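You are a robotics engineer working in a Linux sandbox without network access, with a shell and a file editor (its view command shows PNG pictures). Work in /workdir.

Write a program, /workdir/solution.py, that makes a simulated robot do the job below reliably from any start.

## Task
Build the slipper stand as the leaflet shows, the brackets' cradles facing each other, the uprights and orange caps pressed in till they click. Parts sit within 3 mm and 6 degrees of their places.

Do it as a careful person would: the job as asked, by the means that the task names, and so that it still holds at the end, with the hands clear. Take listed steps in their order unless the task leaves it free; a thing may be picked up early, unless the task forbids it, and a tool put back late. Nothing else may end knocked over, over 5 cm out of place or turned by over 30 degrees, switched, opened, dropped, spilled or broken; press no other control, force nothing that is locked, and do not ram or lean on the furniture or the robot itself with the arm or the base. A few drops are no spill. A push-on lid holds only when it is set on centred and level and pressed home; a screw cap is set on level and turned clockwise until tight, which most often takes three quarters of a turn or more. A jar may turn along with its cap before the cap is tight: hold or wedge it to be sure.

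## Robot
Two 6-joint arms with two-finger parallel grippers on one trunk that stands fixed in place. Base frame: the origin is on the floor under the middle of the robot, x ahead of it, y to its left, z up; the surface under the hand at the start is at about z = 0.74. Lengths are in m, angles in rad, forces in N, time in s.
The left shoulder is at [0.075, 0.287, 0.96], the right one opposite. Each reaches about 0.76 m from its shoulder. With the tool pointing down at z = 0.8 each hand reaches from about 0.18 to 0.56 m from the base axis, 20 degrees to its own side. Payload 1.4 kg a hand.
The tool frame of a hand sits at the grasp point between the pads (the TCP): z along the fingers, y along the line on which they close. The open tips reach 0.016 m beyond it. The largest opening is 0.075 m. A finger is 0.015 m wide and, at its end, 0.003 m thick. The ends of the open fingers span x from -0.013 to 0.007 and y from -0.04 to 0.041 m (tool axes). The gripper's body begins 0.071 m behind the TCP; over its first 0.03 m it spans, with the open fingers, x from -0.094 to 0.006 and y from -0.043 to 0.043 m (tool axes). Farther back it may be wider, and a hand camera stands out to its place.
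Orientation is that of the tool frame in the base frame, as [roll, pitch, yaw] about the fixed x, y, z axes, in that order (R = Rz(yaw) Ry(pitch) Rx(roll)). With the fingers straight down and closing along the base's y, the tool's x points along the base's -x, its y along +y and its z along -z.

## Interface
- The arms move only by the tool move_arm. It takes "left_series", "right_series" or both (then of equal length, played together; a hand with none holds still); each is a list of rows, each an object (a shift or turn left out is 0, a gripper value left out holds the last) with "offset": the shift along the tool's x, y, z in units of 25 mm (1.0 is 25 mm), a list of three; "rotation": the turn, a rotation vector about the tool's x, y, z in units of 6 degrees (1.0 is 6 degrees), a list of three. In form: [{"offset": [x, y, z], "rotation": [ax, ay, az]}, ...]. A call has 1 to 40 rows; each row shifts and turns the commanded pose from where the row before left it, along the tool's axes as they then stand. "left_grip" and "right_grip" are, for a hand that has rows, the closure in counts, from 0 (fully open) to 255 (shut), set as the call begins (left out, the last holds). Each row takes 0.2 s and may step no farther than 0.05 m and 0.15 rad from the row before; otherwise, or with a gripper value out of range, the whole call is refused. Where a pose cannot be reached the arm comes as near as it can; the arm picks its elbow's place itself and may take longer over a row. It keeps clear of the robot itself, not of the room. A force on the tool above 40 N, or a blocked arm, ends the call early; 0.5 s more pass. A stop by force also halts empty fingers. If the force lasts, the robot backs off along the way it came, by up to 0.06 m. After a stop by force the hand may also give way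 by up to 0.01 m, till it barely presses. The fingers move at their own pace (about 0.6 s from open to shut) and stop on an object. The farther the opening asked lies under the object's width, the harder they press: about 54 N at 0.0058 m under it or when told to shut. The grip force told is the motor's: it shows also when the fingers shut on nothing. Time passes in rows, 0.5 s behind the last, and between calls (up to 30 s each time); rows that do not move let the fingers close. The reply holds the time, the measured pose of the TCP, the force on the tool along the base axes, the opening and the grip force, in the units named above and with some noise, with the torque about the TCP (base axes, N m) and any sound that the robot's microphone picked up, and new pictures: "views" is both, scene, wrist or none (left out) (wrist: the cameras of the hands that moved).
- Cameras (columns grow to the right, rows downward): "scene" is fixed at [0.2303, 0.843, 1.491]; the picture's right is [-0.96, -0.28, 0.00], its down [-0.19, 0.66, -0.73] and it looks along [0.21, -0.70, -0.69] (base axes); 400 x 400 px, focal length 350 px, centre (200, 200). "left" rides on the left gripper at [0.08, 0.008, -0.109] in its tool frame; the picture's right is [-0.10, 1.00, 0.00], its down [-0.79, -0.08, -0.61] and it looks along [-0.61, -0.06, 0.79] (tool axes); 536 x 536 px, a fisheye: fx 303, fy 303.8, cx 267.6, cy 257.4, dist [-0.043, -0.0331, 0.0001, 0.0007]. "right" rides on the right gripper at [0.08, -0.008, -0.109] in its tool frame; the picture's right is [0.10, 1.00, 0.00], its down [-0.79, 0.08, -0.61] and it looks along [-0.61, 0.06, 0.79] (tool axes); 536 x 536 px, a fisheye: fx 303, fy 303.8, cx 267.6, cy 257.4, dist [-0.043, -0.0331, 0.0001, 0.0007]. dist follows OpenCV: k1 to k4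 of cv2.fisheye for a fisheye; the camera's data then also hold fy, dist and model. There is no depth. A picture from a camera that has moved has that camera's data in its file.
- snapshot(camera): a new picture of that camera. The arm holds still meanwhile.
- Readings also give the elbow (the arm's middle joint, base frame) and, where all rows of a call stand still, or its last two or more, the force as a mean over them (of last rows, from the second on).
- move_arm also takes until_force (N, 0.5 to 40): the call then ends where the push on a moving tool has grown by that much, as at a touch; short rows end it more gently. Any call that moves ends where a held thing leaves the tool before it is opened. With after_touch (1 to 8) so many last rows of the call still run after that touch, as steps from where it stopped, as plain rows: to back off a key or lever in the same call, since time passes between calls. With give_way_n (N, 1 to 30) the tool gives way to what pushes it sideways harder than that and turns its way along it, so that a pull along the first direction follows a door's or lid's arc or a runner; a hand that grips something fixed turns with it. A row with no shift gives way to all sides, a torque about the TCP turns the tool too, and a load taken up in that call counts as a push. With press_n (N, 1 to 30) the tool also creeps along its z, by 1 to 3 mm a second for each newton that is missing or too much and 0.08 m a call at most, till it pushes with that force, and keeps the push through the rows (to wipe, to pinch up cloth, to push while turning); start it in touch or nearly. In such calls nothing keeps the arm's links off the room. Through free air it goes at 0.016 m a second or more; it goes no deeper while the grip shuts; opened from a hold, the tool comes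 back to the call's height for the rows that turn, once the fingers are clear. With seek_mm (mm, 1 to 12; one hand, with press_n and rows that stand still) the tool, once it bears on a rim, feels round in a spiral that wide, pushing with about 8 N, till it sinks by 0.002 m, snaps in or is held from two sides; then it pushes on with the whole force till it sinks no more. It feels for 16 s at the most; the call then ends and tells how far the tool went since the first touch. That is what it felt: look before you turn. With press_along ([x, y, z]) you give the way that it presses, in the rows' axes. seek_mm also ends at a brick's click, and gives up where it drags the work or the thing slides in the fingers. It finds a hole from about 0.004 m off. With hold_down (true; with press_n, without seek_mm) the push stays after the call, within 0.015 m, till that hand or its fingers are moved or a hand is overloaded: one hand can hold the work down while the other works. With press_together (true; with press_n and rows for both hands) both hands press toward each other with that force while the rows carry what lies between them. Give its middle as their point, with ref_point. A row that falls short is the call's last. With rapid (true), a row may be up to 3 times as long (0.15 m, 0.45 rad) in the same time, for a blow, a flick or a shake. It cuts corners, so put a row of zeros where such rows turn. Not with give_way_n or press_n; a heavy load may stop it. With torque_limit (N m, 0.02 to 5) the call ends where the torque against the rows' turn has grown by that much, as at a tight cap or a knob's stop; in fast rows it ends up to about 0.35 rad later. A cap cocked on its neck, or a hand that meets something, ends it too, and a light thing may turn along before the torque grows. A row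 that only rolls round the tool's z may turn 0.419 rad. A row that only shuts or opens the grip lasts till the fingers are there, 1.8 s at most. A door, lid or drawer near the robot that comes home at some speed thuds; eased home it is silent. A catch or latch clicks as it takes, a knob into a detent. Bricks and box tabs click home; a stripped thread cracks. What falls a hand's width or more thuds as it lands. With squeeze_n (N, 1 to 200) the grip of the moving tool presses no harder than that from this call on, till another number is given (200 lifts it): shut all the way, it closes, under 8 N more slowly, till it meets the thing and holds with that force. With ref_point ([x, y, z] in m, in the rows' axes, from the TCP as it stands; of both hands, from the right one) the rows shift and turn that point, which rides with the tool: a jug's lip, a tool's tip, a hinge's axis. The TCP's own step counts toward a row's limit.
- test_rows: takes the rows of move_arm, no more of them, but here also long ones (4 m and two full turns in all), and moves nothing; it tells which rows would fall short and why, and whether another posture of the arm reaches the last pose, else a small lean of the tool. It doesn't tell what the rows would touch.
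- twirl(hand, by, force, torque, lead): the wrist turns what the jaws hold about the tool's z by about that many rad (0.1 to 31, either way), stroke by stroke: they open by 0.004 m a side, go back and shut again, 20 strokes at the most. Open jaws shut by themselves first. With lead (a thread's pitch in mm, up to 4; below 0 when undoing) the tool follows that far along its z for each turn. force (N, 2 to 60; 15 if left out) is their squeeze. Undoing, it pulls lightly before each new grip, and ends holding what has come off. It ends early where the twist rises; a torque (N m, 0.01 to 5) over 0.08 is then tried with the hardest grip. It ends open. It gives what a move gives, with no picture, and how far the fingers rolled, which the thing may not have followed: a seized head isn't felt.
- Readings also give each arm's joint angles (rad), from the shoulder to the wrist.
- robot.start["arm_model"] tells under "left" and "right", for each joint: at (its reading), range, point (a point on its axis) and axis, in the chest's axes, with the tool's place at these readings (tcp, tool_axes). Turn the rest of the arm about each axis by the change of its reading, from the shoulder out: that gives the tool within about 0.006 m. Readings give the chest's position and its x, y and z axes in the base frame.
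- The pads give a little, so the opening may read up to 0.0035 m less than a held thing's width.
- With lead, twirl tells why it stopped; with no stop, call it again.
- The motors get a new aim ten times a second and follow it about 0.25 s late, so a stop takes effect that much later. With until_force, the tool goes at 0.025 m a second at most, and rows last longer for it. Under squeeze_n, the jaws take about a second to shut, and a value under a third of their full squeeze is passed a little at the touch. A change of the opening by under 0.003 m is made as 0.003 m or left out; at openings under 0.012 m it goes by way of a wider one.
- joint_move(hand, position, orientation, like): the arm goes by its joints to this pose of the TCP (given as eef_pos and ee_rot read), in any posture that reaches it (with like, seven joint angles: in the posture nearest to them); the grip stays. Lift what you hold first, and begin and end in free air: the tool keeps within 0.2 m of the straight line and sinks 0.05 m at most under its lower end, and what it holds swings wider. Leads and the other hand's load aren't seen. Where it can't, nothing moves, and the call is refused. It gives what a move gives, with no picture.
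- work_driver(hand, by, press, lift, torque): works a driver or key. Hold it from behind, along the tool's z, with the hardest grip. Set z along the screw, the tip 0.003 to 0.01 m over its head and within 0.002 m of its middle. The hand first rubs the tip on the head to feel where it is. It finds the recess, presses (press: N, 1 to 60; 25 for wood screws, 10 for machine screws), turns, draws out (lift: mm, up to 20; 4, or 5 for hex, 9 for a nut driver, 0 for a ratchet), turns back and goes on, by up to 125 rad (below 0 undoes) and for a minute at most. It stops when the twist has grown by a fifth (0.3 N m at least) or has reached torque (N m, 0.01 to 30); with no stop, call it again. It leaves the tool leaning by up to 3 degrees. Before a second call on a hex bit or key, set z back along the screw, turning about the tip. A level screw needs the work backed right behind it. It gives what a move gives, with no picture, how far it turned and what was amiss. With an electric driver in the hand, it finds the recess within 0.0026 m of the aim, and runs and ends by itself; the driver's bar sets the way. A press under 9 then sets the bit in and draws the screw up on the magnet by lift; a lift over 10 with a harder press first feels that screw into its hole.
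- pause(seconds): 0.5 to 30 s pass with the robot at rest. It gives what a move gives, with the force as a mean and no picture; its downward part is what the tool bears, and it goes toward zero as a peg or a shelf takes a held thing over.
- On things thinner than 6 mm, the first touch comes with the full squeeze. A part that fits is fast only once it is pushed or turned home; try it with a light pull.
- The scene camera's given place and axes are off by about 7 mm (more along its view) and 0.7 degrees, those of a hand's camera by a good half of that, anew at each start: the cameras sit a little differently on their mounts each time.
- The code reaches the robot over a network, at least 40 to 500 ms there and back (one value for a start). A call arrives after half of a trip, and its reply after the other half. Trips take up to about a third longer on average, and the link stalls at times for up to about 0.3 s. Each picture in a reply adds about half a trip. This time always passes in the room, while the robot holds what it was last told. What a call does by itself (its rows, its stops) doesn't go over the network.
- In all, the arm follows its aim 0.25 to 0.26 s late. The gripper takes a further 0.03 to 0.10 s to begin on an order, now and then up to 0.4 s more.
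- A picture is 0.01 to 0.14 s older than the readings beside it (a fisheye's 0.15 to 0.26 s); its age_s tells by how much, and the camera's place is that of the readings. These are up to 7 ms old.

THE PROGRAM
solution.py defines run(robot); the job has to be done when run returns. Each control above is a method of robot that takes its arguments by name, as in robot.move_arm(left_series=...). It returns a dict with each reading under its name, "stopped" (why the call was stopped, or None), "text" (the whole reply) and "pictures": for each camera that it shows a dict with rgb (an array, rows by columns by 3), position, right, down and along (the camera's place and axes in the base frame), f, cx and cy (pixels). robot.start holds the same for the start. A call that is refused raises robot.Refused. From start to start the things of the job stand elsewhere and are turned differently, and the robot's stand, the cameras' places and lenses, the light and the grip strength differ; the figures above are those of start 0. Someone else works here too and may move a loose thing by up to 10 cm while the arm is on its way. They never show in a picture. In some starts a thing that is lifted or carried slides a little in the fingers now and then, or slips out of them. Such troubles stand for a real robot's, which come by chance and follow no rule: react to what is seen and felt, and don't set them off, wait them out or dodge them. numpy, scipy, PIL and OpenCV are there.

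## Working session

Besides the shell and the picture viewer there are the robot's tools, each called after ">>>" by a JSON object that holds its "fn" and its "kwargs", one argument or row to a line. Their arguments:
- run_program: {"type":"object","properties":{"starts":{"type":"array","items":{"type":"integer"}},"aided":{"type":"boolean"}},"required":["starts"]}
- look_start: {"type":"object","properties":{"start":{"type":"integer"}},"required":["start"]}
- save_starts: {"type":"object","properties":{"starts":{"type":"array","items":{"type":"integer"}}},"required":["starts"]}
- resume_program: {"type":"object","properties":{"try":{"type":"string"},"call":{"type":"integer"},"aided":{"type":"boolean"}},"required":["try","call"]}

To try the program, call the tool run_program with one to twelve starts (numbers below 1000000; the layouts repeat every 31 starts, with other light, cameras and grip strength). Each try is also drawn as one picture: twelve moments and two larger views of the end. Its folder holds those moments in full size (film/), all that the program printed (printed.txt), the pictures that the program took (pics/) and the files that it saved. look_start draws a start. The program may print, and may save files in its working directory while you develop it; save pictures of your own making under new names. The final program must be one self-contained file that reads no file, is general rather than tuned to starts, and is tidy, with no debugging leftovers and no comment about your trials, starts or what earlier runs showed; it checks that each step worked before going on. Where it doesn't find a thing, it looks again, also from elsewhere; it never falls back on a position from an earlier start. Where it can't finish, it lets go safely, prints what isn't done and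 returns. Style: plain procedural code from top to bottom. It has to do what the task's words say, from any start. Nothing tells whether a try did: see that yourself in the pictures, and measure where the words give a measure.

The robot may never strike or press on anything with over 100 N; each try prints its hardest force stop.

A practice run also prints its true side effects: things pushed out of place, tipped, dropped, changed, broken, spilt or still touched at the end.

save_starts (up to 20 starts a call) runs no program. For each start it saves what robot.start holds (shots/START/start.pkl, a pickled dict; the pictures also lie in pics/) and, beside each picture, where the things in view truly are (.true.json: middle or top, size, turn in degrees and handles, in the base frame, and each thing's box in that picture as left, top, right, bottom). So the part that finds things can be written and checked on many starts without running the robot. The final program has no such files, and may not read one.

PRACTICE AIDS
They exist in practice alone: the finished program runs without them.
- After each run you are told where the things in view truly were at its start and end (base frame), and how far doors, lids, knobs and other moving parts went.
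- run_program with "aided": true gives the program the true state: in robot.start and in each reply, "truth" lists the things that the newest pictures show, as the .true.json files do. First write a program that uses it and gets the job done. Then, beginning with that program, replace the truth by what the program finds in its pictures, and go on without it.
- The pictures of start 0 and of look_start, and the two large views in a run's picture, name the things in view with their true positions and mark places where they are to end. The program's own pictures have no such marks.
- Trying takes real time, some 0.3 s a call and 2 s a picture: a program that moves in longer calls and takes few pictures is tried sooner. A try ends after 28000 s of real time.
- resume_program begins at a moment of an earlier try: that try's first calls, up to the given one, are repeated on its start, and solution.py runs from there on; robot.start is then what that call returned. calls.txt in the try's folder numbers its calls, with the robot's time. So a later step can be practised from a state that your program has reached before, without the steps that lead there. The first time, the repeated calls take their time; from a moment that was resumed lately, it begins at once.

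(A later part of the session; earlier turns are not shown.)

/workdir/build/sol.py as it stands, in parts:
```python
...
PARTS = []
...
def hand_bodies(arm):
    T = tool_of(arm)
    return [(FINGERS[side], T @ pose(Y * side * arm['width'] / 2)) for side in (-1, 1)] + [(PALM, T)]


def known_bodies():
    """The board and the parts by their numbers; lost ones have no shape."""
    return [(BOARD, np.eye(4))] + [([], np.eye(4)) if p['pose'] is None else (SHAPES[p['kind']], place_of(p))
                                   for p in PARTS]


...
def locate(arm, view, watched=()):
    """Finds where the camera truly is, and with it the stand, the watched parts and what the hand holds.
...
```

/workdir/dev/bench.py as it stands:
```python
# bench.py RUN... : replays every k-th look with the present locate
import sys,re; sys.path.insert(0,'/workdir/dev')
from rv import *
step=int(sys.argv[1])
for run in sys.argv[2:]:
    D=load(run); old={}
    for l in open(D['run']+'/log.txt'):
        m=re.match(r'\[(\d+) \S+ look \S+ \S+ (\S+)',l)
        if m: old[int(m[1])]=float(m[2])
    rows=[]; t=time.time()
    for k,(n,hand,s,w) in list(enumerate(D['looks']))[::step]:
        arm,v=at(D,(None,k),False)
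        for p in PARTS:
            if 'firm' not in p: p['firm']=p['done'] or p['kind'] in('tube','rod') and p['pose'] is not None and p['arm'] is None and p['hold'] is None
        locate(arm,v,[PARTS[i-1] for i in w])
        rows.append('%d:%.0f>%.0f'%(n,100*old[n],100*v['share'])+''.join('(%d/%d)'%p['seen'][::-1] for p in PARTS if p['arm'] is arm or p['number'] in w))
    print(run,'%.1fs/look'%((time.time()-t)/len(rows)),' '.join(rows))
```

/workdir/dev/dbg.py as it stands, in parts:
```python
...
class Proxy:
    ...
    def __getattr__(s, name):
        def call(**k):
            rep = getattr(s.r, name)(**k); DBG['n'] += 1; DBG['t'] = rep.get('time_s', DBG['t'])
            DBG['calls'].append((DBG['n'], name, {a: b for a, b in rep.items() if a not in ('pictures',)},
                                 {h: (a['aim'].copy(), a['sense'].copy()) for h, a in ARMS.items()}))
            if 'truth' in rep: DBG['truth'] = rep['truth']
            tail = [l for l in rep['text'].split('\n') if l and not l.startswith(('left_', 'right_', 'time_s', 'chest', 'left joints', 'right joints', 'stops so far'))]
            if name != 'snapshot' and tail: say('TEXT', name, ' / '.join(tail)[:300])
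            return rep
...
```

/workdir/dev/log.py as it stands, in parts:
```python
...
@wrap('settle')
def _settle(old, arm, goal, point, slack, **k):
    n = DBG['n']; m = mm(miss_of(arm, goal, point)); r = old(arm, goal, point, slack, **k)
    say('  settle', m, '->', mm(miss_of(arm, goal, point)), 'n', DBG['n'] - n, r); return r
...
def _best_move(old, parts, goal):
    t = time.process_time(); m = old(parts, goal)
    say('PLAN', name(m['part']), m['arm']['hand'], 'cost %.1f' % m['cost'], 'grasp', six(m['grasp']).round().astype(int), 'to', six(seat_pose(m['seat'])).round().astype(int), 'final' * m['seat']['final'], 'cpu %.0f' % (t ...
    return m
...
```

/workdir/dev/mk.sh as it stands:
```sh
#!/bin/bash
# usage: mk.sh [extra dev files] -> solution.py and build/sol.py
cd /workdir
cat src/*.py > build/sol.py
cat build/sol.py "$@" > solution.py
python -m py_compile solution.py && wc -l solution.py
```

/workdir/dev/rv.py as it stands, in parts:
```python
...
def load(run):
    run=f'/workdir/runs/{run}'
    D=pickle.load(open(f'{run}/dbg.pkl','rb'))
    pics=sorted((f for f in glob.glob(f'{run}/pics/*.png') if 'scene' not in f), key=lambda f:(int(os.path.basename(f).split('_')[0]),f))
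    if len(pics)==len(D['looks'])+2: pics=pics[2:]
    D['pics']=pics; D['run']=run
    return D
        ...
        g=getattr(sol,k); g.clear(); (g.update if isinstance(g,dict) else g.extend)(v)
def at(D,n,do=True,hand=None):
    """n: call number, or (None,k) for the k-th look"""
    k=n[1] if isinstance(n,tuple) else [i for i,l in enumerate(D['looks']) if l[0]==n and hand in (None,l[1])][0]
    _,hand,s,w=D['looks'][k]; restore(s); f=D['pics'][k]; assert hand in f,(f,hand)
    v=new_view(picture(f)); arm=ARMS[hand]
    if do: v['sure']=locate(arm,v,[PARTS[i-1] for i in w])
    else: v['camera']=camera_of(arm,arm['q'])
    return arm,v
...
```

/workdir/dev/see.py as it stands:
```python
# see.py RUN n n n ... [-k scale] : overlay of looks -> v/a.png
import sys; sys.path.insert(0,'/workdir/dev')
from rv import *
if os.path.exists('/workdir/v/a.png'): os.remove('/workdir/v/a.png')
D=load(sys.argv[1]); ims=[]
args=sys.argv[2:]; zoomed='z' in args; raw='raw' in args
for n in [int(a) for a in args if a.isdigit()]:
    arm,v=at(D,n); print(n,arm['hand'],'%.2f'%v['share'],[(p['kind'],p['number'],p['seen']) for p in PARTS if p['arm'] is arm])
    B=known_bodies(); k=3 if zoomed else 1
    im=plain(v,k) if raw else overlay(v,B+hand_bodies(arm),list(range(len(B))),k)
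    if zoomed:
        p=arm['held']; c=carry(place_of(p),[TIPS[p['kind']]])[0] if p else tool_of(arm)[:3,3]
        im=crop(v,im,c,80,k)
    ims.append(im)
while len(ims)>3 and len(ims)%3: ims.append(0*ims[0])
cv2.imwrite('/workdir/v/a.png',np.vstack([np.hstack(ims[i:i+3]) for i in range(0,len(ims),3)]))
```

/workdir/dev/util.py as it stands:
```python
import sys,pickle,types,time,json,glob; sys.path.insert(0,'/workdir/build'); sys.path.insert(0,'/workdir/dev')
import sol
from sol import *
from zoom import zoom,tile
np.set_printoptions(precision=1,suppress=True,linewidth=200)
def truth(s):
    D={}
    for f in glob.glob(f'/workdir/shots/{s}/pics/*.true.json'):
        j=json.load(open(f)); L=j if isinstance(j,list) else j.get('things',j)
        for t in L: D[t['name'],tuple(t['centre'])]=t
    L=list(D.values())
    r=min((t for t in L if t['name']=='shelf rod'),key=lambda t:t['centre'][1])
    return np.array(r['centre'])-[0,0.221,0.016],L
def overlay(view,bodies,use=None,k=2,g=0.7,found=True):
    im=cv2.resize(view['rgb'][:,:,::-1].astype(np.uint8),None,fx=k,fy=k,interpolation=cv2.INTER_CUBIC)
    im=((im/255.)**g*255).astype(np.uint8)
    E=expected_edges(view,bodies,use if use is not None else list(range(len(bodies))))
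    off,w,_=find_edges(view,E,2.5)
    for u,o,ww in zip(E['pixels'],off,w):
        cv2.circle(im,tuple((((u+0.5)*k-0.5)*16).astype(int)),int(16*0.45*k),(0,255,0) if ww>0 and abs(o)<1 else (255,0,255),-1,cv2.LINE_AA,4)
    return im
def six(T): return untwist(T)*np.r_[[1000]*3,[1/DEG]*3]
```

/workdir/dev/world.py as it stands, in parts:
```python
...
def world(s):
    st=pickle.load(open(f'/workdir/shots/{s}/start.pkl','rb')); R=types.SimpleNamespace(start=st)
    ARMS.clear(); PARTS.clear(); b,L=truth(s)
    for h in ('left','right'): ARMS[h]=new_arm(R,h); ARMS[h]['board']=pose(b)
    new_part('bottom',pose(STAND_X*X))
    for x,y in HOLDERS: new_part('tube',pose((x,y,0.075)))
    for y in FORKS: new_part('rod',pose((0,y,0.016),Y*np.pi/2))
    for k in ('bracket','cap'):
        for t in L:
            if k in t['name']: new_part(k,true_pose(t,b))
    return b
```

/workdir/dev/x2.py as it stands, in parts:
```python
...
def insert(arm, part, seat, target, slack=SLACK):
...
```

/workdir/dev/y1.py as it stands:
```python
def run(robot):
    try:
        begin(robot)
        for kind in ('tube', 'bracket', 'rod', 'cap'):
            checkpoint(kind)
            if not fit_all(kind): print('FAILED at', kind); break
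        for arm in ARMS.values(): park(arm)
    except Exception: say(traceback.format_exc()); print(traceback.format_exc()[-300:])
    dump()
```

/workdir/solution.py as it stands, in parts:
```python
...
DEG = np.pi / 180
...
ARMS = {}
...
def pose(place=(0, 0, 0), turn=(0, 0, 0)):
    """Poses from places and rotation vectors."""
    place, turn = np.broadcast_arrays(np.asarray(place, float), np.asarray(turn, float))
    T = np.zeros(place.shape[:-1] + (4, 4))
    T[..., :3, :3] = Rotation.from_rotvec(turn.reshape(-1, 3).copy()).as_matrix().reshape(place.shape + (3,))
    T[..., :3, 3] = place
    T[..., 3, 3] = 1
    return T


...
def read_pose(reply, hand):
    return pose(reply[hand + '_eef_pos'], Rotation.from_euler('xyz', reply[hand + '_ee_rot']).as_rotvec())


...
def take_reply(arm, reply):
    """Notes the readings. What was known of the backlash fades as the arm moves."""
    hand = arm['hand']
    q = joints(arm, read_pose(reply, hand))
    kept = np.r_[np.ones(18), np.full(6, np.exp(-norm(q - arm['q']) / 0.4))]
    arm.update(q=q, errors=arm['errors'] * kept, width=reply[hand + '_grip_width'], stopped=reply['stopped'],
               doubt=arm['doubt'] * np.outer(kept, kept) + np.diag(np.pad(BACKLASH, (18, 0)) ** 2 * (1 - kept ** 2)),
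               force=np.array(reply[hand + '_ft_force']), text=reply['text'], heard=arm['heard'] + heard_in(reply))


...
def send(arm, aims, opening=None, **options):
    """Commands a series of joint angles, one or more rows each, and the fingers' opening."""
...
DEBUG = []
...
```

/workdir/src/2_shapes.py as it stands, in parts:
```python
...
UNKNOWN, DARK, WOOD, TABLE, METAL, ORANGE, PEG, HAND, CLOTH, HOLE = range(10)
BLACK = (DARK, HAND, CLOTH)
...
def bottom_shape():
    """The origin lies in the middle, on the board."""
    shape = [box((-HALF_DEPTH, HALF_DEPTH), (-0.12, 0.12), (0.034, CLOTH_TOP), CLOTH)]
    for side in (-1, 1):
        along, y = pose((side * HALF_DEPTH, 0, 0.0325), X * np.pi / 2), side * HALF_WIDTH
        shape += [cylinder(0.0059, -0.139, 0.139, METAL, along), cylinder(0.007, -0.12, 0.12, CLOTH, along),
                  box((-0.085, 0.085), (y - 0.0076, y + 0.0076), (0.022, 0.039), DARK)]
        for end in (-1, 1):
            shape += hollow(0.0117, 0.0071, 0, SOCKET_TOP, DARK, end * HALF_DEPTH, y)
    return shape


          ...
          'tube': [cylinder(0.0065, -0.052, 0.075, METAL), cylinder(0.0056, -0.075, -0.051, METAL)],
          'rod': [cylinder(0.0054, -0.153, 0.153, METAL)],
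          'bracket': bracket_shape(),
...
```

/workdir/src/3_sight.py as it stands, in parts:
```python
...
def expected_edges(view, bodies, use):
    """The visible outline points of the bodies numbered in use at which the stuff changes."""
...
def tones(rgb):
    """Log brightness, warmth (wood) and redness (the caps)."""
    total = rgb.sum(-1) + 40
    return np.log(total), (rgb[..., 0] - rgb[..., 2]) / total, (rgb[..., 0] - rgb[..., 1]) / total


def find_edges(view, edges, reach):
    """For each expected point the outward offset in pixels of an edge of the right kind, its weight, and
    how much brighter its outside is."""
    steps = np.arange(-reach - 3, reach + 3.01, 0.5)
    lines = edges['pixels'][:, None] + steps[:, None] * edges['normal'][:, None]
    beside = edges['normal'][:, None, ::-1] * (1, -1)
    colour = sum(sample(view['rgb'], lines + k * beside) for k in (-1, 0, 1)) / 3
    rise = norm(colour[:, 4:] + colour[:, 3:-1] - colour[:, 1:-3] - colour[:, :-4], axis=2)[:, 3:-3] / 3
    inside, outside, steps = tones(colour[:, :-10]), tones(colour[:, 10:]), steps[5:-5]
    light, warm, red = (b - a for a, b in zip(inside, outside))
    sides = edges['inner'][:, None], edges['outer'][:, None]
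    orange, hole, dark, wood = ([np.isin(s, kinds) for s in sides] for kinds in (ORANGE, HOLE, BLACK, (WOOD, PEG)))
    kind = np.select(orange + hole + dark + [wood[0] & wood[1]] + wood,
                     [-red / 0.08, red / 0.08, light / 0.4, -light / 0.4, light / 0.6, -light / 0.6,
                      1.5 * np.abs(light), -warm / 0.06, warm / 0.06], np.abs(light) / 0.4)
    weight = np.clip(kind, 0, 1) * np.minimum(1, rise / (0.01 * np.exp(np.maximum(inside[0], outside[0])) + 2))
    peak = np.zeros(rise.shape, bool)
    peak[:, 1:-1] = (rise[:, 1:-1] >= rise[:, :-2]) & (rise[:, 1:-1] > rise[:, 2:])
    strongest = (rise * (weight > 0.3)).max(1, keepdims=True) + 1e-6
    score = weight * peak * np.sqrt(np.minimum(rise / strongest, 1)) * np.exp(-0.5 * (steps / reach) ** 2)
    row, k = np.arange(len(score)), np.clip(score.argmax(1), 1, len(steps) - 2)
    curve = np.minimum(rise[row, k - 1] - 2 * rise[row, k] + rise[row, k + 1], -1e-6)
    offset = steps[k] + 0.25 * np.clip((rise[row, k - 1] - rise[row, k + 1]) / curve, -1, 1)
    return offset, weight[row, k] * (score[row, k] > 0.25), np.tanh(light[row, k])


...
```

View /workdir/v/a.png

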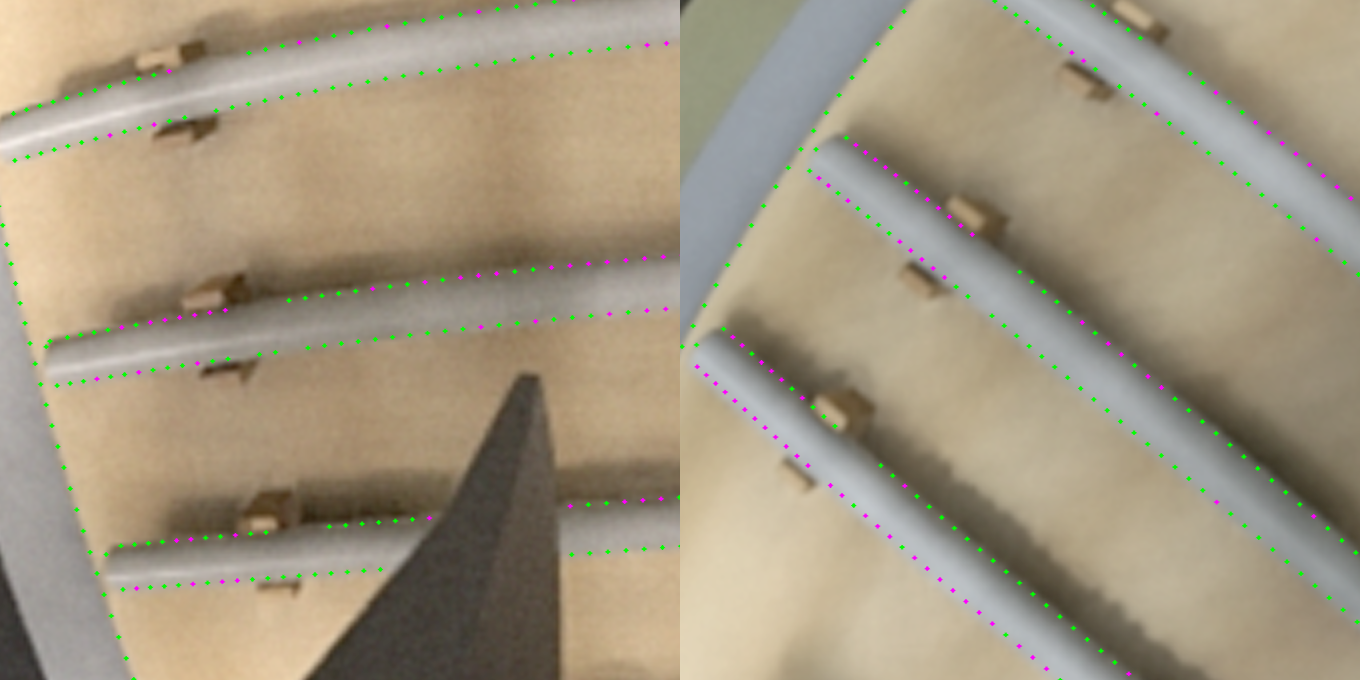

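```bash
cd /workdir && python - <<'E'
s=open('src/3_sight.py').read()
old=s[s.index("    rise = norm(colour[:, 4:]"):s.index("    kind = np.select(")]
new='''    sides = edges['inner'][:, None], edges['outer'][:, None]
    orange, hole, dark, wood, metal = ([np.isin(s, kinds) for s in sides]
                                       for kinds in (ORANGE, HOLE, BLACK, (WOOD, PEG), METAL))
    total = colour.sum(2, keepdims=True) + 40
    signal = np.where((metal[0] & wood[1])[..., None], colour / total * total.mean(1, keepdims=True) * 2, colour)
    rise = norm(signal[:, 4:] + signal[:, 3:-1] - signal[:, 1:-3] - signal[:, :-4], axis=2)[:, 3:-3] / 3
    inside, outside, steps = tones(colour[:, :-10]), tones(colour[:, 10:]), steps[5:-5]
    light, warm, red = (b - a for a, b in zip(inside, outside))
'''
open('src/3_sight.py','w').write(s.replace(old,new))
E
dev/mk.sh dev/dbg.py dev/log.py dev/y1.py; python - <<'E'
import sys; sys.path.insert(0,'/workdir/dev')
from rv import *
for run in ('010_start30','010_start8','010_start14','010_start27','010_start1'):
  D=load(run)
  for k in (1,2):
    arm,v=at(D,(None,k),False)
    for p in PARTS: p['firm']=p['done']
    locate(arm,v,[]); B=known_bodies(); row=[]
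    for p in PARTS:
        if p['kind']=='rod':
            E=expected_edges(v,B+hand_bodies(arm),[p['number']]); off,w,_=find_edges(v,E,3)
            side=E['slope'][:,1]>0; g=norm(E['slope'],axis=1)
            row+=['%.1f/%.1f(%.1f %d%%)'%(*[np.median((off/g*1000)[m&(w>0)]) for m in (side,~side)],np.std(off[side&(w>0)]),100*np.mean((w>0)&(abs(off)<1)))]
    print(run,'%.2f'%v['share'],*row)
E
```

```text
1647 solution.py
010_start30 0.72 -0.6/1.1(0.5 59%) -0.1/0.6(0.4 96%) 0.4/0.3(0.3 99%) 0.7/-0.4(0.2 96%)
010_start30 0.99 -0.1/0.6(1.0 76%) 0.1/0.5(0.7 86%) 0.2/0.3(0.4 97%) 0.8/0.1(0.3 87%)
010_start8 0.81 0.4/1.0(0.7 66%) 0.5/0.8(0.5 66%) 0.5/0.4(0.3 92%) 1.0/0.0(0.2 55%)
010_start8 0.71 -0.2/1.3(0.3 54%) 0.9/0.2(0.2 52%) 1.6/-0.1(0.2 49%) 1.4/-0.1(0.1 42%)
010_start14 0.91 -0.2/0.4(0.6 89%) 0.1/0.3(0.4 96%) 0.6/0.0(0.3 89%) 0.9/-0.1(0.3 81%)
numpy/_core/fromnumeric.py:3860: RuntimeWarning: Mean of empty slice.
  return _methods._mean(a, axis=axis, dtype=dtype,
numpy/_core/_methods.py:144: RuntimeWarning: invalid value encountered in scalar divide
  ret = ret.dtype.type(ret / rcount)
numpy/_core/_methods.py:222: RuntimeWarning: Degrees of freedom <= 0 for slice
  ret = _var(a, axis=axis, dtype=dtype, out=out, ddof=ddof,
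numpy/_core/_methods.py:180: RuntimeWarning: invalid value encountered in divide
  arrmean = um.true_divide(arrmean, div, out=arrmean,
numpy/_core/_methods.py:214: RuntimeWarning: invalid value encountered in scalar divide
  ret = ret.dtype.type(ret / rcount)
Traceback (most recent call last):
  File "<stdin>", line 13, in <module>
ValueError: cannot convert float NaN to integer
```

```bash
cd /workdir && sed -i "s/cylinder(0.0054, -0.153, 0.153, METAL)/cylinder(0.0059, -0.153, 0.153, METAL)/" src/2_shapes.py && dev/mk.sh dev/dbg.py dev/log.py dev/y1.py && python dev/bench.py 3 010_start8 010_start14 010_start27; python dev/bench.py 2 010_start1 | cut -c1-150
```

```text
1647 solution.py
010_start8 0.4s/look 5:96>99 11:97>95 20:93>87(93/104) 32:86>87(62/70) 67:32>90(106/128) 78:80>86(39/51) 105:75>63(27/29) 117:65>75(80/91) 133:94>87(47/54) 157:81>79(28/42) 170:89>92(5/5) 184:88>89(6/6) 210:91>89(18/25) 217:66>66(183/197) 231:83>80(105/113) 254:83>86(124/149) 262:63>63(177/212) 278:81>92(113/117) 304:78>90(122/142)
010_start14 0.4s/look 5:85>89 12:88>85 21:80>83(46/56) 32:88>80(30/50) 56:81>77(47/71) 72:92>93(55/61) 93:84>86(39/44) 108:86>89(69/79) 120:83>74(40/42) 135:83>73(46/49) 158:87>89(97/103) 173:94>92(64/67) 192:94>92(61/66) 209:93>90(66/68) 227:92>90(61/67) 248:61>66(51/65) 268:70>85(63/66) 289:83>84(15/89) 295:74>82(112/119) 308:85>91(64/70) 331:84>78 337:73>72 347:72>70 355:68>68 362:71>77
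010_start27 0.3s/look 5:96>99 11:95>92 18:81>78 30:92>91(50/69) 54:89>85(40/49) 69:84>93(109/109) 89:80>65(32/38) 118:79>78(24/24) 127:93>92(28/32) 158:92>90(16/20) 176:77>76(15/15) 194:91>93(7/7) 206:74>74 215:71>70(198/201) 232:90>91(141/148) 252:90>89(181/201) 265:87>81(106/112)
010_start1 0.9s/look 5:98>99 9:87>93 14:76>69 19:50>90(102/113) 23:36>78(117/119) 27:14>79(118/118) 31:71>79(114/114) 50:64>74(48/83) 70:70>78(20/36) 
```

```bash
cd /workdir && sed -i "s/^def at(D,n,do=True,hand=None):/def upgrade():\n    for p in PARTS:\n        if 'firm' not in p: p['firm']=p['done'] or p['kind'] in('tube','rod') and p['pose'] is not None and p['arm'] is None and p['hold'] is None\ndef at(D,n,do=True,hand=None):/; s/restore(s); f=D/restore(s); upgrade(); f=D/" dev/rv.py && python dev/see.py 010_start8 105 217 262
```

```text
105 right 0.68 [('tube', 3, (np.int64(28), np.float64(25.0)))]
217 right 0.66 []
262 left 0.63 []
```

View /workdir/v/a.png

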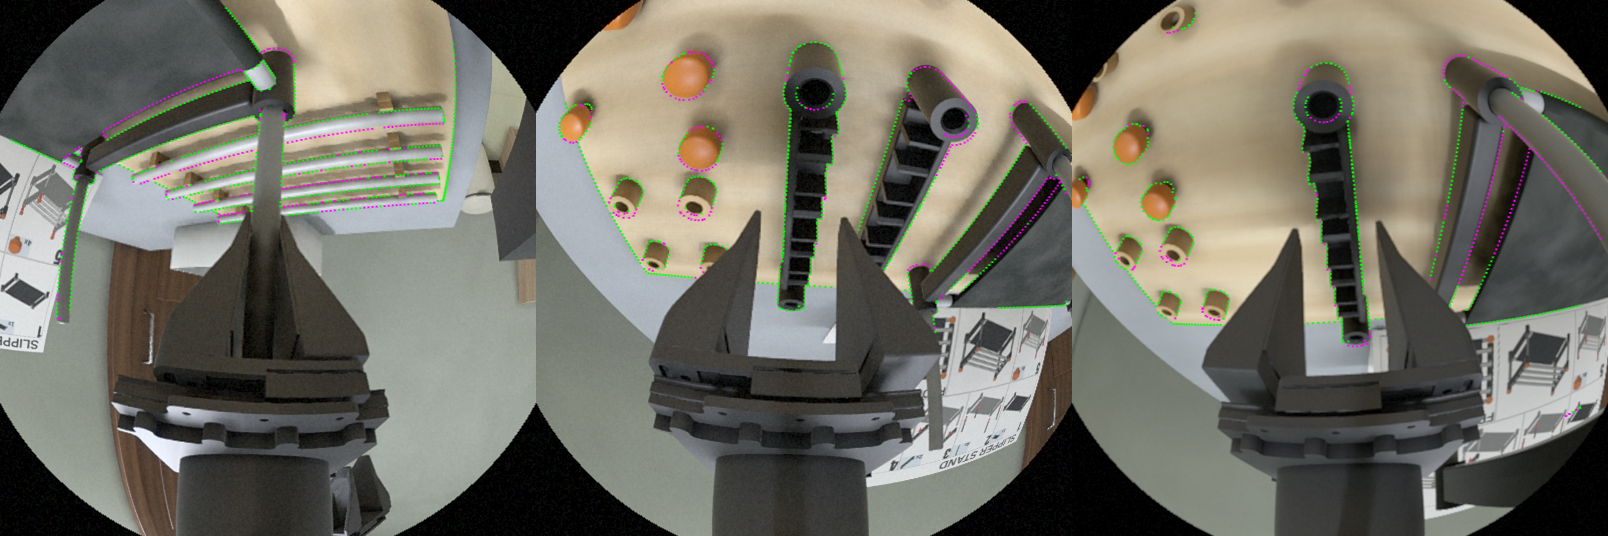

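```bash
cd /workdir && sed -i "s/(0.034, CLOTH_TOP), CLOTH)\]/(0.034, CLOTH_TOP), CLOTH, False)]/" src/2_shapes.py && dev/mk.sh dev/dbg.py dev/log.py dev/y1.py && python dev/bench.py 3 010_start8 010_start14 | sed 's/([0-9/]*)//g'
```

```text
1647 solution.py
010_start8 0.4s/look 5:96>99 11:97>95 20:93>87 32:86>90 67:32>92 78:80>86 105:75>66 117:65>74 133:94>90 157:81>79 170:89>92 184:88>87 210:91>88 217:66>70 231:83>84 254:83>87 262:63>65 278:81>94 304:78>93
010_start14 0.3s/look 5:85>89 12:88>84 21:80>84 32:88>79 56:81>76 72:92>92 93:84>84 108:86>89 120:83>77 135:83>76 158:87>89 173:94>92 192:94>90 209:93>92 227:92>91 248:61>77 268:70>84 289:83>82 295:74>82 308:85>93 331:84>78 337:73>73 347:72>72 355:68>68 362:71>80
```

>>> {"fn": "run_program", "kwargs": {
  "starts": [1,14,8,27,30,11],
  "aided": true
}}

```text
start 1: the program ran to its end; ended at 79 s after 22 calls; force stops 0; side effects: none; picture: runs/011_start1/film.png
truly, at the start (base frame, m): side bracket middle [0.455, -0.155, 0.772], turned -90.0 degrees; side bracket middle [0.455, -0.214, 0.772], turned 90.0 degrees; shelf rod middle [0.42, 0.281, 0.768], turned 0.0 degrees; shelf rod middle [0.42, 0.336, 0.768], turned 0.0 degrees; shelf rod middle [0.42, 0.391, 0.768], turned 0.0 degrees; shelf rod middle [0.42, 0.446, 0.768], turned 0.0 degrees; upright tube middle [0.455, -0.285, 0.827], turned -90.0 degrees; upright tube middle [0.455, -0.345, 0.827], turned -90.0 degrees; upright tube middle [0.535, -0.285, 0.827], turned -90.0 degrees; upright tube middle [0.535, -0.345, 0.827], turned -90.0 degrees; corner cap middle [0.317, -0.186, 0.764], turned 38.0 degrees; corner cap middle [0.404, -0.314, 0.764], turned -165.0 degrees; corner cap middle [0.332, -0.363, 0.764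], turned 177.0 degrees; corner cap middle [0.316, -0.293, 0.764], turned 69.0 degrees; slipper stand bottom middle [0.45, 0.06, 0.775], turned -90.0 degrees; slipper stand board middle [0.42, 0.06, 0.755], turned -90.0 degrees
truly, at the end (base frame, m): side bracket middle [0.455, -0.155, 0.772], turned -90.0 degrees; side bracket middle [0.455, -0.214, 0.772], turned 90.0 degrees; shelf rod middle [0.42, 0.281, 0.768], turned 0.0 degrees; shelf rod middle [0.42, 0.336, 0.768], turned 0.0 degrees; shelf rod middle [0.42, 0.391, 0.768], turned 0.0 degrees; shelf rod middle [0.42, 0.446, 0.768], turned 0.0 degrees; upright tube middle [0.455, -0.285, 0.827], turned -90.0 degrees; upright tube middle [0.455, -0.345, 0.827], turned -90.0 degrees; upright tube middle [0.535, -0.285, 0.827], turned -90.0 degrees; upright tube middle [0.535, -0.345, 0.827], turned -90.0 degrees; corner cap middle [0.317, -0.186, 0.764], turned 38.0 degrees; corner cap middle [0.404, -0.314, 0.764], turned -165.0 degrees; corner cap middle [0.332, -0.363, 0.764], turned 177.0 degrees; corner cap middle [0.316, -0.293, 0.764], turned 69.0 degrees; slipper stand bottom middle [0.45, 0.06, 0.775], turned -90.0 degrees; slipper stand board middle [0.42, 0.06, 0.755], turned -90.0 degrees
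r, *(['w', a[0]['width']] if _f == 'pick' else [])); return r
  File "solution.py", line 1311, in pick
    settle(arm, part['pose'] @ grasp, origin, SLACKS['hand'], 4)
    ~~~~~~^^^^^^^^^^^^^^^^^^^^^^^^^^^^^^^^^^^^^^^^^^^^^^^^^^^^^^
TypeError: _settle() takes 5 positional arguments but 6 were given

start 14: the program ran to its end; ended at 99 s after 24 calls; force stops 0; side effects: none; picture: runs/011_start14/film.png
truly, at the start (base frame, m): side bracket middle [0.555, -0.206, 0.772], turned -90.0 degrees; side bracket middle [0.631, -0.268, 0.77], turned 104.0 degrees; shelf rod middle [0.52, 0.231, 0.768], turned 0.0 degrees; shelf rod middle [0.52, 0.286, 0.768], turned 0.0 degrees; shelf rod middle [0.52, 0.341, 0.768], turned 0.0 degrees; shelf rod middle [0.52, 0.396, 0.768], turned 0.0 degrees; upright tube middle [0.555, -0.335, 0.827], turned -90.0 degrees; upright tube middle [0.555, -0.395, 0.827], turned -90.0 degrees; upright tube middle [0.635, -0.335, 0.827], turned -90.0 degrees; upright tube middle [0.635, -0.395, 0.827], turned -90.0 degrees; corner cap middle [0.458, -0.375, 0.764], turned 164.0 degrees; corner cap middle [0.457, -0.32, 0.764], turned 29.0 degrees; corner cap middle [0.405, -0.362, 0.764], turned -11.0 degrees; corner cap middle [0.453, -0.506, 0.751], turned -82.0 degrees
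truly, at the end (base frame, m): side bracket middle [0.555, -0.206, 0.772], turned -90.0 degrees; side bracket middle [0.631, -0.268, 0.77], turned 104.0 degrees; shelf rod middle [0.52, 0.231, 0.768], turned 0.0 degrees; shelf rod middle [0.52, 0.286, 0.768], turned 0.0 degrees; shelf rod middle [0.52, 0.341, 0.768], turned 0.0 degrees; shelf rod middle [0.52, 0.396, 0.768], turned 0.0 degrees; upright tube middle [0.555, -0.335, 0.827], turned -90.0 degrees; upright tube middle [0.555, -0.395, 0.827], turned -90.0 degrees; upright tube middle [0.635, -0.335, 0.827], turned -90.0 degrees; upright tube middle [0.635, -0.395, 0.827], turned -90.0 degrees; corner cap middle [0.458, -0.375, 0.764], turned 164.0 degrees; corner cap middle [0.457, -0.32, 0.764], turned 29.0 degrees; corner cap middle [0.405, -0.362, 0.764], turned -11.0 degrees; corner cap middle [0.453, -0.506, 0.751], turned -82.0 degrees; slipper stand bottom middle [0.55, 0.01, 0.775], turned -90.0 degrees; slipper stand board middle [0.52, 0.01, 0.755], turned -90.0 degrees
r, *(['w', a[0]['width']] if _f == 'pick' else [])); return r
  File "solution.py", line 1311, in pick
    settle(arm, part['pose'] @ grasp, origin, SLACKS['hand'], 4)
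    ~~~~~~^^^^^^^^^^^^^^^^^^^^^^^^^^^^^^^^^^^^^^^^^^^^^^^^^^^^^^
TypeError: _settle() takes 5 positional arguments but 6 were given

start 8: the program ran to its end; ended at 88 s after 24 calls; force stops 0; side effects: none; picture: runs/011_start8/film.png
truly, at the start (base frame, m): side bracket middle [0.405, -0.105, 0.772], turned -90.0 degrees; side bracket middle [0.405, -0.164, 0.772], turned 90.0 degrees; shelf rod middle [0.37, 0.331, 0.768], turned 0.0 degrees; shelf rod middle [0.37, 0.386, 0.768], turned 0.0 degrees; shelf rod middle [0.37, 0.441, 0.768], turned 0.0 degrees; shelf rod middle [0.37, 0.496, 0.768], turned 0.0 degrees; upright tube middle [0.405, -0.235, 0.827], turned -90.0 degrees; upright tube middle [0.405, -0.295, 0.827], turned -90.0 degrees; upright tube middle [0.485, -0.235, 0.827], turned -90.0 degrees; upright tube middle [0.485, -0.295, 0.827], turned -90.0 degrees; corner cap middle [0.31, -0.224, 0.764], turned -127.0 degrees; corner cap middle [0.357, -0.223, 0.764], turned -47.0 degrees; corner cap middle [0.326, -0.309, 0.764], turned 1.0 degrees; corner cap middle [0.26, -0.264, 0.764], turned -15.0 degrees; slipper stand bottom middle [0.4, 0.11, 0.775], turned -90.0 degrees; slipper stand board middle [0.37, 0.11, 0.755], turned -90.0 degrees
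truly, at the end (base frame, m): side bracket middle [0.405, -0.105, 0.772], turned -90.0 degrees; side bracket middle [0.405, -0.164, 0.772], turned 90.0 degrees; shelf rod middle [0.37, 0.331, 0.768], turned 0.0 degrees; shelf rod middle [0.37, 0.386, 0.768], turned 0.0 degrees; shelf rod middle [0.37, 0.441, 0.768], turned 0.0 degrees; shelf rod middle [0.37, 0.496, 0.768], turned 0.0 degrees; upright tube middle [0.405, -0.235, 0.827], turned -90.0 degrees; upright tube middle [0.405, -0.295, 0.827], turned -90.0 degrees; upright tube middle [0.485, -0.235, 0.827], turned -90.0 degrees; upright tube middle [0.485, -0.295, 0.827], turned -90.0 degrees; corner cap middle [0.31, -0.224, 0.764], turned -127.0 degrees; corner cap middle [0.357, -0.223, 0.764], turned -47.0 degrees; corner cap middle [0.326, -0.309, 0.764], turned 1.0 degrees; corner cap middle [0.26, -0.264, 0.764], turned -15.0 degrees; slipper stand bottom middle [0.4, 0.11, 0.775], turned -90.0 degrees; slipper stand board middle [0.37, 0.11, 0.755], turned -90.0 degrees
r, *(['w', a[0]['width']] if _f == 'pick' else [])); return r
  File "solution.py", line 1311, in pick
    settle(arm, part['pose'] @ grasp, origin, SLACKS['hand'], 4)
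    ~~~~~~^^^^^^^^^^^^^^^^^^^^^^^^^^^^^^^^^^^^^^^^^^^^^^^^^^^^^^
TypeError: _settle() takes 5 positional arguments but 6 were given

start 27: the program ran to its end; ended at 103 s after 26 calls; force stops 0; side effects: none; picture: runs/011_start27/film.png
truly, at the start (base frame, m): side bracket middle [0.405, -0.056, 0.772], turned -90.0 degrees; side bracket middle [0.405, -0.114, 0.772], turned 90.0 degrees; shelf rod middle [0.37, 0.381, 0.768], turned 0.0 degrees; shelf rod middle [0.37, 0.436, 0.768], turned 0.0 degrees; shelf rod middle [0.37, 0.491, 0.768], turned 0.0 degrees; shelf rod middle [0.37, 0.546, 0.768], turned 0.0 degrees; upright tube middle [0.405, -0.185, 0.827], turned -90.0 degrees; upright tube middle [0.405, -0.245, 0.827], turned -90.0 degrees; upright tube middle [0.485, -0.185, 0.827], turned -90.0 degrees; upright tube middle [0.485, -0.245, 0.827], turned -90.0 degrees; corner cap middle [0.262, -0.077, 0.764], turned 166.0 degrees; corner cap middle [0.343, -0.269, 0.764], turned -70.0 degrees; corner cap middle [0.324, -0.191, 0.764], turned -134.0 degrees; corner cap middle [0.267, -0.272, 0.764], turned -71.0 degrees; slipper stand bottom middle [0.4, 0.16, 0.775], turned -90.0 degrees; slipper stand board middle [0.37, 0.16, 0.755], turned -90.0 degrees
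truly, at the end (base frame, m): side bracket middle [0.405, -0.056, 0.772], turned -90.0 degrees; side bracket middle [0.405, -0.114, 0.772], turned 90.0 degrees; shelf rod middle [0.37, 0.381, 0.768], turned 0.0 degrees; shelf rod middle [0.37, 0.436, 0.768], turned 0.0 degrees; shelf rod middle [0.37, 0.491, 0.768], turned 0.0 degrees; shelf rod middle [0.37, 0.546, 0.768], turned 0.0 degrees; upright tube middle [0.405, -0.185, 0.827], turned -90.0 degrees; upright tube middle [0.405, -0.245, 0.827], turned -90.0 degrees; upright tube middle [0.485, -0.185, 0.827], turned -90.0 degrees; upright tube middle [0.485, -0.245, 0.827], turned -90.0 degrees; corner cap middle [0.262, -0.077, 0.764], turned 166.0 degrees; corner cap middle [0.343, -0.269, 0.764], turned -70.0 degrees; corner cap middle [0.324, -0.191, 0.764], turned -134.0 degrees; corner cap middle [0.267, -0.272, 0.764], turned -71.0 degrees; slipper stand bottom middle [0.4, 0.16, 0.775], turned -90.0 degrees; slipper stand board middle [0.37, 0.16, 0.755], turned -90.0 degrees
r, *(['w', a[0]['width']] if _f == 'pick' else [])); return r
  File "solution.py", line 1311, in pick
    settle(arm, part['pose'] @ grasp, origin, SLACKS['hand'], 4)
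    ~~~~~~^^^^^^^^^^^^^^^^^^^^^^^^^^^^^^^^^^^^^^^^^^^^^^^^^^^^^^
TypeError: _settle() takes 5 positional arguments but 6 were given

start 30: the program ran to its end; ended at 96 s after 24 calls; force stops 0; side effects: none; picture: runs/011_start30/film.png
truly, at the start (base frame, m): side bracket middle [0.505, -0.255, 0.772], turned -90.0 degrees; side bracket middle [0.581, -0.313, 0.77], turned 85.0 degrees; shelf rod middle [0.47, 0.181, 0.768], turned 0.0 degrees; shelf rod middle [0.47, 0.236, 0.768], turned 0.0 degrees; shelf rod middle [0.47, 0.291, 0.768], turned 0.0 degrees; shelf rod middle [0.47, 0.346, 0.768], turned 0.0 degrees; upright tube middle [0.505, -0.385, 0.827], turned -90.0 degrees; upright tube middle [0.505, -0.445, 0.827], turned -90.0 degrees; upright tube middle [0.585, -0.385, 0.827], turned -90.0 degrees; upright tube middle [0.585, -0.445, 0.827], turned -90.0 degrees; corner cap middle [0.358, -0.422, 0.764], turned 47.0 degrees; corner cap middle [0.345, -0.325, 0.768], turned -90.0 degrees; corner cap middle [0.417, -0.335, 0.764], turned 60.0 degrees; corner cap middle [0.44, -0.387, 0.764], turned -112.0 degrees; slipper stand bottom middle [0.5, -0.04, 0.775], turned -90.0 degrees; slipper stand board middle [0.47, -0.04, 0.755], turned -90.0 degrees
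truly, at the end (base frame, m): side bracket middle [0.505, -0.255, 0.772], turned -90.0 degrees; side bracket middle [0.581, -0.313, 0.77], turned 85.0 degrees; shelf rod middle [0.47, 0.181, 0.768], turned 0.0 degrees; shelf rod middle [0.47, 0.236, 0.768], turned 0.0 degrees; shelf rod middle [0.47, 0.291, 0.768], turned 0.0 degrees; shelf rod middle [0.47, 0.346, 0.768], turned 0.0 degrees; upright tube middle [0.505, -0.385, 0.827], turned -90.0 degrees; upright tube middle [0.505, -0.445, 0.827], turned -90.0 degrees; upright tube middle [0.585, -0.385, 0.827], turned -90.0 degrees; upright tube middle [0.585, -0.445, 0.827], turned -90.0 degrees; corner cap middle [0.358, -0.422, 0.764], turned 47.0 degrees; corner cap middle [0.345, -0.325, 0.768], turned -90.0 degrees; corner cap middle [0.417, -0.335, 0.764], turned 60.0 degrees; corner cap middle [0.44, -0.387, 0.764], turned -112.0 degrees; slipper stand bottom middle [0.5, -0.04, 0.775], turned -90.0 degrees; slipper stand board middle [0.47, -0.04, 0.755], turned -90.0 degrees
r, *(['w', a[0]['width']] if _f == 'pick' else [])); return r
  File "solution.py", line 1311, in pick
    settle(arm, part['pose'] @ grasp, origin, SLACKS['hand'], 4)
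    ~~~~~~^^^^^^^^^^^^^^^^^^^^^^^^^^^^^^^^^^^^^^^^^^^^^^^^^^^^^^
TypeError: _settle() takes 5 positional arguments but 6 were given

start 11: the program ran to its end; ended at 90 s after 25 calls; force stops 0; side effects: none; picture: runs/011_start11/film.png
truly, at the start (base frame, m): side bracket middle [0.505, -0.055, 0.772], turned -90.0 degrees; side bracket middle [0.505, -0.114, 0.772], turned 90.0 degrees; shelf rod middle [0.47, 0.381, 0.768], turned 0.0 degrees; shelf rod middle [0.47, 0.436, 0.768], turned 0.0 degrees; shelf rod middle [0.47, 0.491, 0.768], turned 0.0 degrees; shelf rod middle [0.47, 0.546, 0.768], turned 0.0 degrees; upright tube middle [0.505, -0.185, 0.827], turned -90.0 degrees; upright tube middle [0.505, -0.245, 0.827], turned -90.0 degrees; upright tube middle [0.585, -0.185, 0.827], turned -90.0 degrees; upright tube middle [0.585, -0.245, 0.827], turned -90.0 degrees; corner cap middle [0.356, -0.166, 0.764], turned 125.0 degrees; corner cap middle [0.345, -0.125, 0.768], turned -90.0 degrees; corner cap middle [0.457, -0.251, 0.764], turned -98.0 degrees; corner cap middle [0.381, -0.241, 0.764], turned -176.0 degrees; slipper stand bottom middle [0.5, 0.16, 0.775], turned -90.0 degrees; slipper stand board middle [0.47, 0.16, 0.755], turned -90.0 degrees
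truly, at the end (base frame, m): side bracket middle [0.505, -0.055, 0.772], turned -90.0 degrees; side bracket middle [0.505, -0.114, 0.772], turned 90.0 degrees; shelf rod middle [0.47, 0.381, 0.768], turned 0.0 degrees; shelf rod middle [0.47, 0.436, 0.768], turned 0.0 degrees; shelf rod middle [0.47, 0.491, 0.768], turned 0.0 degrees; shelf rod middle [0.47, 0.546, 0.768], turned 0.0 degrees; upright tube middle [0.505, -0.185, 0.827], turned -90.0 degrees; upright tube middle [0.505, -0.245, 0.827], turned -90.0 degrees; upright tube middle [0.585, -0.185, 0.827], turned -90.0 degrees; upright tube middle [0.585, -0.245, 0.827], turned -90.0 degrees; corner cap middle [0.356, -0.166, 0.764], turned 125.0 degrees; corner cap middle [0.345, -0.125, 0.768], turned -90.0 degrees; corner cap middle [0.457, -0.251, 0.764], turned -98.0 degrees; corner cap middle [0.381, -0.241, 0.764], turned -176.0 degrees; slipper stand bottom middle [0.5, 0.16, 0.775], turned -90.0 degrees; slipper stand board middle [0.47, 0.16, 0.755], turned -90.0 degrees
r, *(['w', a[0]['width']] if _f == 'pick' else [])); return r
  File "solution.py", line 1311, in pick
    settle(arm, part['pose'] @ grasp, origin, SLACKS['hand'], 4)
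    ~~~~~~^^^^^^^^^^^^^^^^^^^^^^^^^^^^^^^^^^^^^^^^^^^^^^^^^^^^^^
TypeError: _settle() takes 5 positional arguments but 6 were given
```

```bash
cd /workdir && sed -i 's/def _settle(old, arm, goal, point, slack, \*\*k):/def _settle(old, arm, goal, point, slack, *k):/; s/r = old(arm, goal, point, slack, \*\*k)/r = old(arm, goal, point, slack, *k)/' dev/log.py && cat dev/world.py && cat > dev/smoke.py <<'E'
# smoke.py START : runs solution.py's control flow on a kinematic fake robot (vision stubbed by truth)
import sys,os,pickle,time; sys.path.insert(0,'/workdir'); sys.path.insert(0,'/workdir/dev')
import numpy as np, solution as S, world
from solution import *
s=int(sys.argv[1]); os.chdir('/tmp')
start=pickle.load(open(f'/workdir/shots/{s}/start.pkl','rb'))
world.setup(s); true=[p['pose'] for p in world.PARTS]; board=world.ARMS['left']['board']
rng=np.random.default_rng(s)
class Fake:
    class Refused(Exception): pass
    def __init__(f): f.start=start; f.T={h:read_pose(start,h) for h in ('left','right')}; f.w={'left':.075,'right':.075}; f.t=0; f.snap=False
    def reply(f):
        r=dict(stopped=None,text='heard: snap' if f.snap else '',time_s=f.t); f.snap=False
        for h,T in f.T.items():
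            r.update({h+'_eef_pos':T[:3,3],h+'_ee_rot':Rotation.from_matrix(T[:3,:3]).as_euler('xyz'),h+'_grip_width':f.w[h],h+'_ft_force':[0,0,0]})
        return r
    def move_arm(f,**k):
        for h in f.T:
            for row in k.get(h+'_series',[]):
                assert np.isfinite(row['offset']).all() and norm(row['offset'])<=2 and norm(row['rotation'])*6*DEG<=.15
                f.T[h]=f.T[h]@pose(np.array(row['offset'])*.025,np.array(row['rotation'])*6*DEG); f.t+=.2
            if h+'_grip' in k:
                w=.075*(1-k[h+'_grip']/255); fr=sys._getframe()
                while fr and fr.f_code.co_name!='pick': fr=fr.f_back
                if w==0 and fr: w=fr.f_locals['width']-.001
                elif w==0 and ARMS[h]['held']: w=f.w[h]
                f.w[h]=w
        f.t+=.7; return f.reply()
    def joint_move(f,**k): return f.reply()
    def snapshot(f,camera):
        p=dict(start['pictures'][camera])
        if camera!='scene':
            C=f.T[camera]@ARMS[camera]['mount']; p.update(position=C[:3,3],right=C[:3,0],down=C[:3,1],along=C[:3,2])
        return dict(pictures={camera:p},text='')
fake=Fake()
S.FRICTION*=0.01
def locate(arm,view,watched=()):
    view['share']=1
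    for p in PARTS: p['seen']=(50,50)
    return True
def pick_out(views):
    for p,T in zip(PARTS,true):
        if p['pose'] is None: p['pose']=T
def push(arm,force,point):
    if force>rng.uniform(8,45) and force>9: fake.snap=True
    S.send(arm,[arm['aim']])
S.locate=locate; S.pick_out=pick_out; S.push=push; S.measure_mount=lambda a,v:None; S.find_board=lambda v,i:(board,1)
cur={}
old=S.inspect
def inspect(p): cur['T']=p['pose']; old(p)
def identify(p,line,views): S.DEBUG.append([]); return 99,cur['T']
S.inspect=inspect; S.identify=identify
t=time.time(); S.run(fake)
print(s,'robot %.0fs'%fake.t,'cpu %.0f'%(time.time()-t),'done',sum(p['done'] for p in PARTS)-1, 'plans',sum('PLAN' in l for l in S.LOG))
E
dev/mk.sh dev/dbg.py dev/log.py dev/y1.py
```

```text
import sys; sys.path.insert(0,'/workdir/dev')
from util import *
def true_pose(t,b):
    c=np.array(t['centre'])-b; yaw=t['yaw']*DEG; tilt=t['tilt']*DEG
    if 'bracket' in t['name']:
        if t['tilt']>60:
            R=spin(Z,(t['yaw']+90)*DEG)@spin(X,np.pi/2) if t['yaw']<0 else spin(Z,(t['yaw']-90)*DEG)@spin(X,-np.pi/2)
        else: R=spin(Z,yaw+np.pi/2)@spin(Y,-tilt*np.sign(yaw)*(t['tilt']>3))
        return pose(c)@R@pose(-0.02025*Z)
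    if 'cap' in t['name']: return pose(c)@spin(Z,yaw)@spin(Y,tilt)@pose(0.00375*Z)
def world(s):
    st=pickle.load(open(f'/workdir/shots/{s}/start.pkl','rb')); R=types.SimpleNamespace(start=st)
    ARMS.clear(); PARTS.clear(); b,L=truth(s)
    for h in ('left','right'): ARMS[h]=new_arm(R,h); ARMS[h]['board']=pose(b)
    new_part('bottom',pose(STAND_X*X))
    for x,y in HOLDERS: new_part('tube',pose((x,y,0.075)))
    for y in FORKS: new_part('rod',pose((0,y,0.016),Y*np.pi/2))
    for k in ('bracket','cap'):
        for t in L:
            if k in t['name']: new_part(k,true_pose(t,b))
    return b
1647 solution.py
```

```bash
cd /workdir && sed -i "s/^world.setup(s).*/board=pose(world.world(s)); true=[p['pose'] for p in world.PARTS]/; s/^start=pickle/S.dump=lambda:open('\/tmp\/log.txt','w').write('\\\\n'.join(S.LOG))\nstart=pickle/" dev/smoke.py && (timeout 500 python dev/smoke.py 1 2>&1 | tail -8; grep -E 'PLAN|False' /tmp/log.txt | cut -c1-130)
```

```text
FAILED at bracket
1 robot 854s cpu 74 done 5 plans 28
[16 44s] PLAN tube3 right cost 18.1 grasp [ -2  -1   2 -21 119  12] to [125 150 101   0   0  30] final cpu 1
[42 94s] PRESS False
[49 99s] PRESS False
[72 136s] PLAN tube2 right cost 12.2 grasp [ -2   0  17 -12 140   4] to [-65 150 101   0   0  50] final cpu 1
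[97 180s] PRESS False
[104 186s] PRESS False
[124 215s] PLAN tube4 right cost 11.7 grasp [ -1   0  33  13 150  -4] to [ 125 -150  101    0    0   40] final cpu 1
[149 249s] PRESS False
[156 256s] PLAN tube5 right cost 11.0 grasp [   0   -1  -12 -127 -106  -22] to [ -65 -150  101    0    0   60] final cpu 0
[182 291s] PRESS False
[189 297s] PRESS False
[209 322s] PLAN bracket11 right cost 13.2 grasp [  26   -2   19 -179    0   16] to [  30 -150  156    0    0  180] final cpu 0
[213 338s] PLAN bracket11 right cost 13.2 grasp [  26   -2   19 -179    0   16] to [  30 -150  156    0    0  180] final cpu 0
[241 372s] PRESS False
[246 376s] PLAN bracket10 right cost 27.3 grasp [ -21  -13   39 -110  110   30] to [ -24 -252    0    0    0  -36]  cpu 3
[250 385s] PLAN bracket10 right cost 27.3 grasp [ -21  -13   39 -110  110   30] to [ -24 -252    0    0    0  -36]  cpu 3
[271 417s] PLAN bracket10 right cost 23.7 grasp [  95    0   51 -127  127    0] to [-135   59    0    0    0  -76]  cpu 3
[293 451s] PLAN bracket10 right cost 23.6 grasp [  95    0   51 -127  127    0] to [-135   59    0    0    0  -76]  cpu 3
[314 472s] PLAN bracket10 right cost 23.6 grasp [  95    0   51 -127  127    0] to [-135   59    0    0    0  -76]  cpu 3
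[335 493s] PLAN bracket10 right cost 23.6 grasp [  95    0   51 -127  127    0] to [-135   59    0    0    0  -76]  cpu 3
[356 513s] PLAN bracket10 right cost 23.6 grasp [  95    0   51 -127  127    0] to [-135   59    0    0    0  -76]  cpu 3
[377 534s] PLAN bracket10 right cost 23.6 grasp [  95    0   51 -127  127    0] to [-135   59    0    0    0  -76]  cpu 3
[398 554s] PLAN bracket10 right cost 23.6 grasp [  95    0   51 -127  127    0] to [-135   59    0    0    0  -76]  cpu 3
[419 575s] PLAN bracket10 right cost 23.6 grasp [  95    0   51 -127  127    0] to [-135   59    0    0    0  -76]  cpu 3
[440 596s] PLAN bracket10 right cost 23.6 grasp [  95    0   51 -127  127    0] to [-135   59    0    0    0  -76]  cpu 3
[461 616s] PLAN bracket10 right cost 23.6 grasp [  95    0   51 -127  127    0] to [-135   59    0    0    0  -76]  cpu 3
[482 637s] PLAN bracket10 right cost 23.6 grasp [  95    0   51 -127  127    0] to [-135   59    0    0    0  -76]  cpu 3
[503 658s] PLAN bracket10 right cost 23.6 grasp [  95    0   51 -127  127    0] to [-135   59    0    0    0  -76]  cpu 3
[524 678s] PLAN bracket10 right cost 23.6 grasp [  95    0   51 -127  127    0] to [-135   59    0    0    0  -76]  cpu 3
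[545 699s] PLAN bracket10 right cost 23.6 grasp [  95    0   51 -127  127    0] to [-135   59    0    0    0  -76]  cpu 3
[566 719s] PLAN bracket10 right cost 23.6 grasp [  95    0   51 -127  127    0] to [-135   59    0    0    0  -76]  cpu 3
[587 740s] PLAN bracket10 right cost 23.6 grasp [  95    0   51 -127  127    0] to [-135   59    0    0    0  -76]  cpu 3
[608 761s] PLAN bracket10 right cost 23.6 grasp [  95    0   51 -127  127    0] to [-135   59    0    0    0  -76]  cpu 3
[629 781s] PLAN bracket10 right cost 23.6 grasp [  95    0   51 -127  127    0] to [-135   59    0    0    0  -76]  cpu 3
[650 802s] PLAN bracket10 right cost 23.6 grasp [  95    0   51 -127  127    0] to [-135   59    0    0    0  -76]  cpu 3
[671 822s] PLAN bracket10 right cost 23.6 grasp [  95    0   51 -127  127    0] to [-135   59    0    0    0  -76]  cpu 3
```

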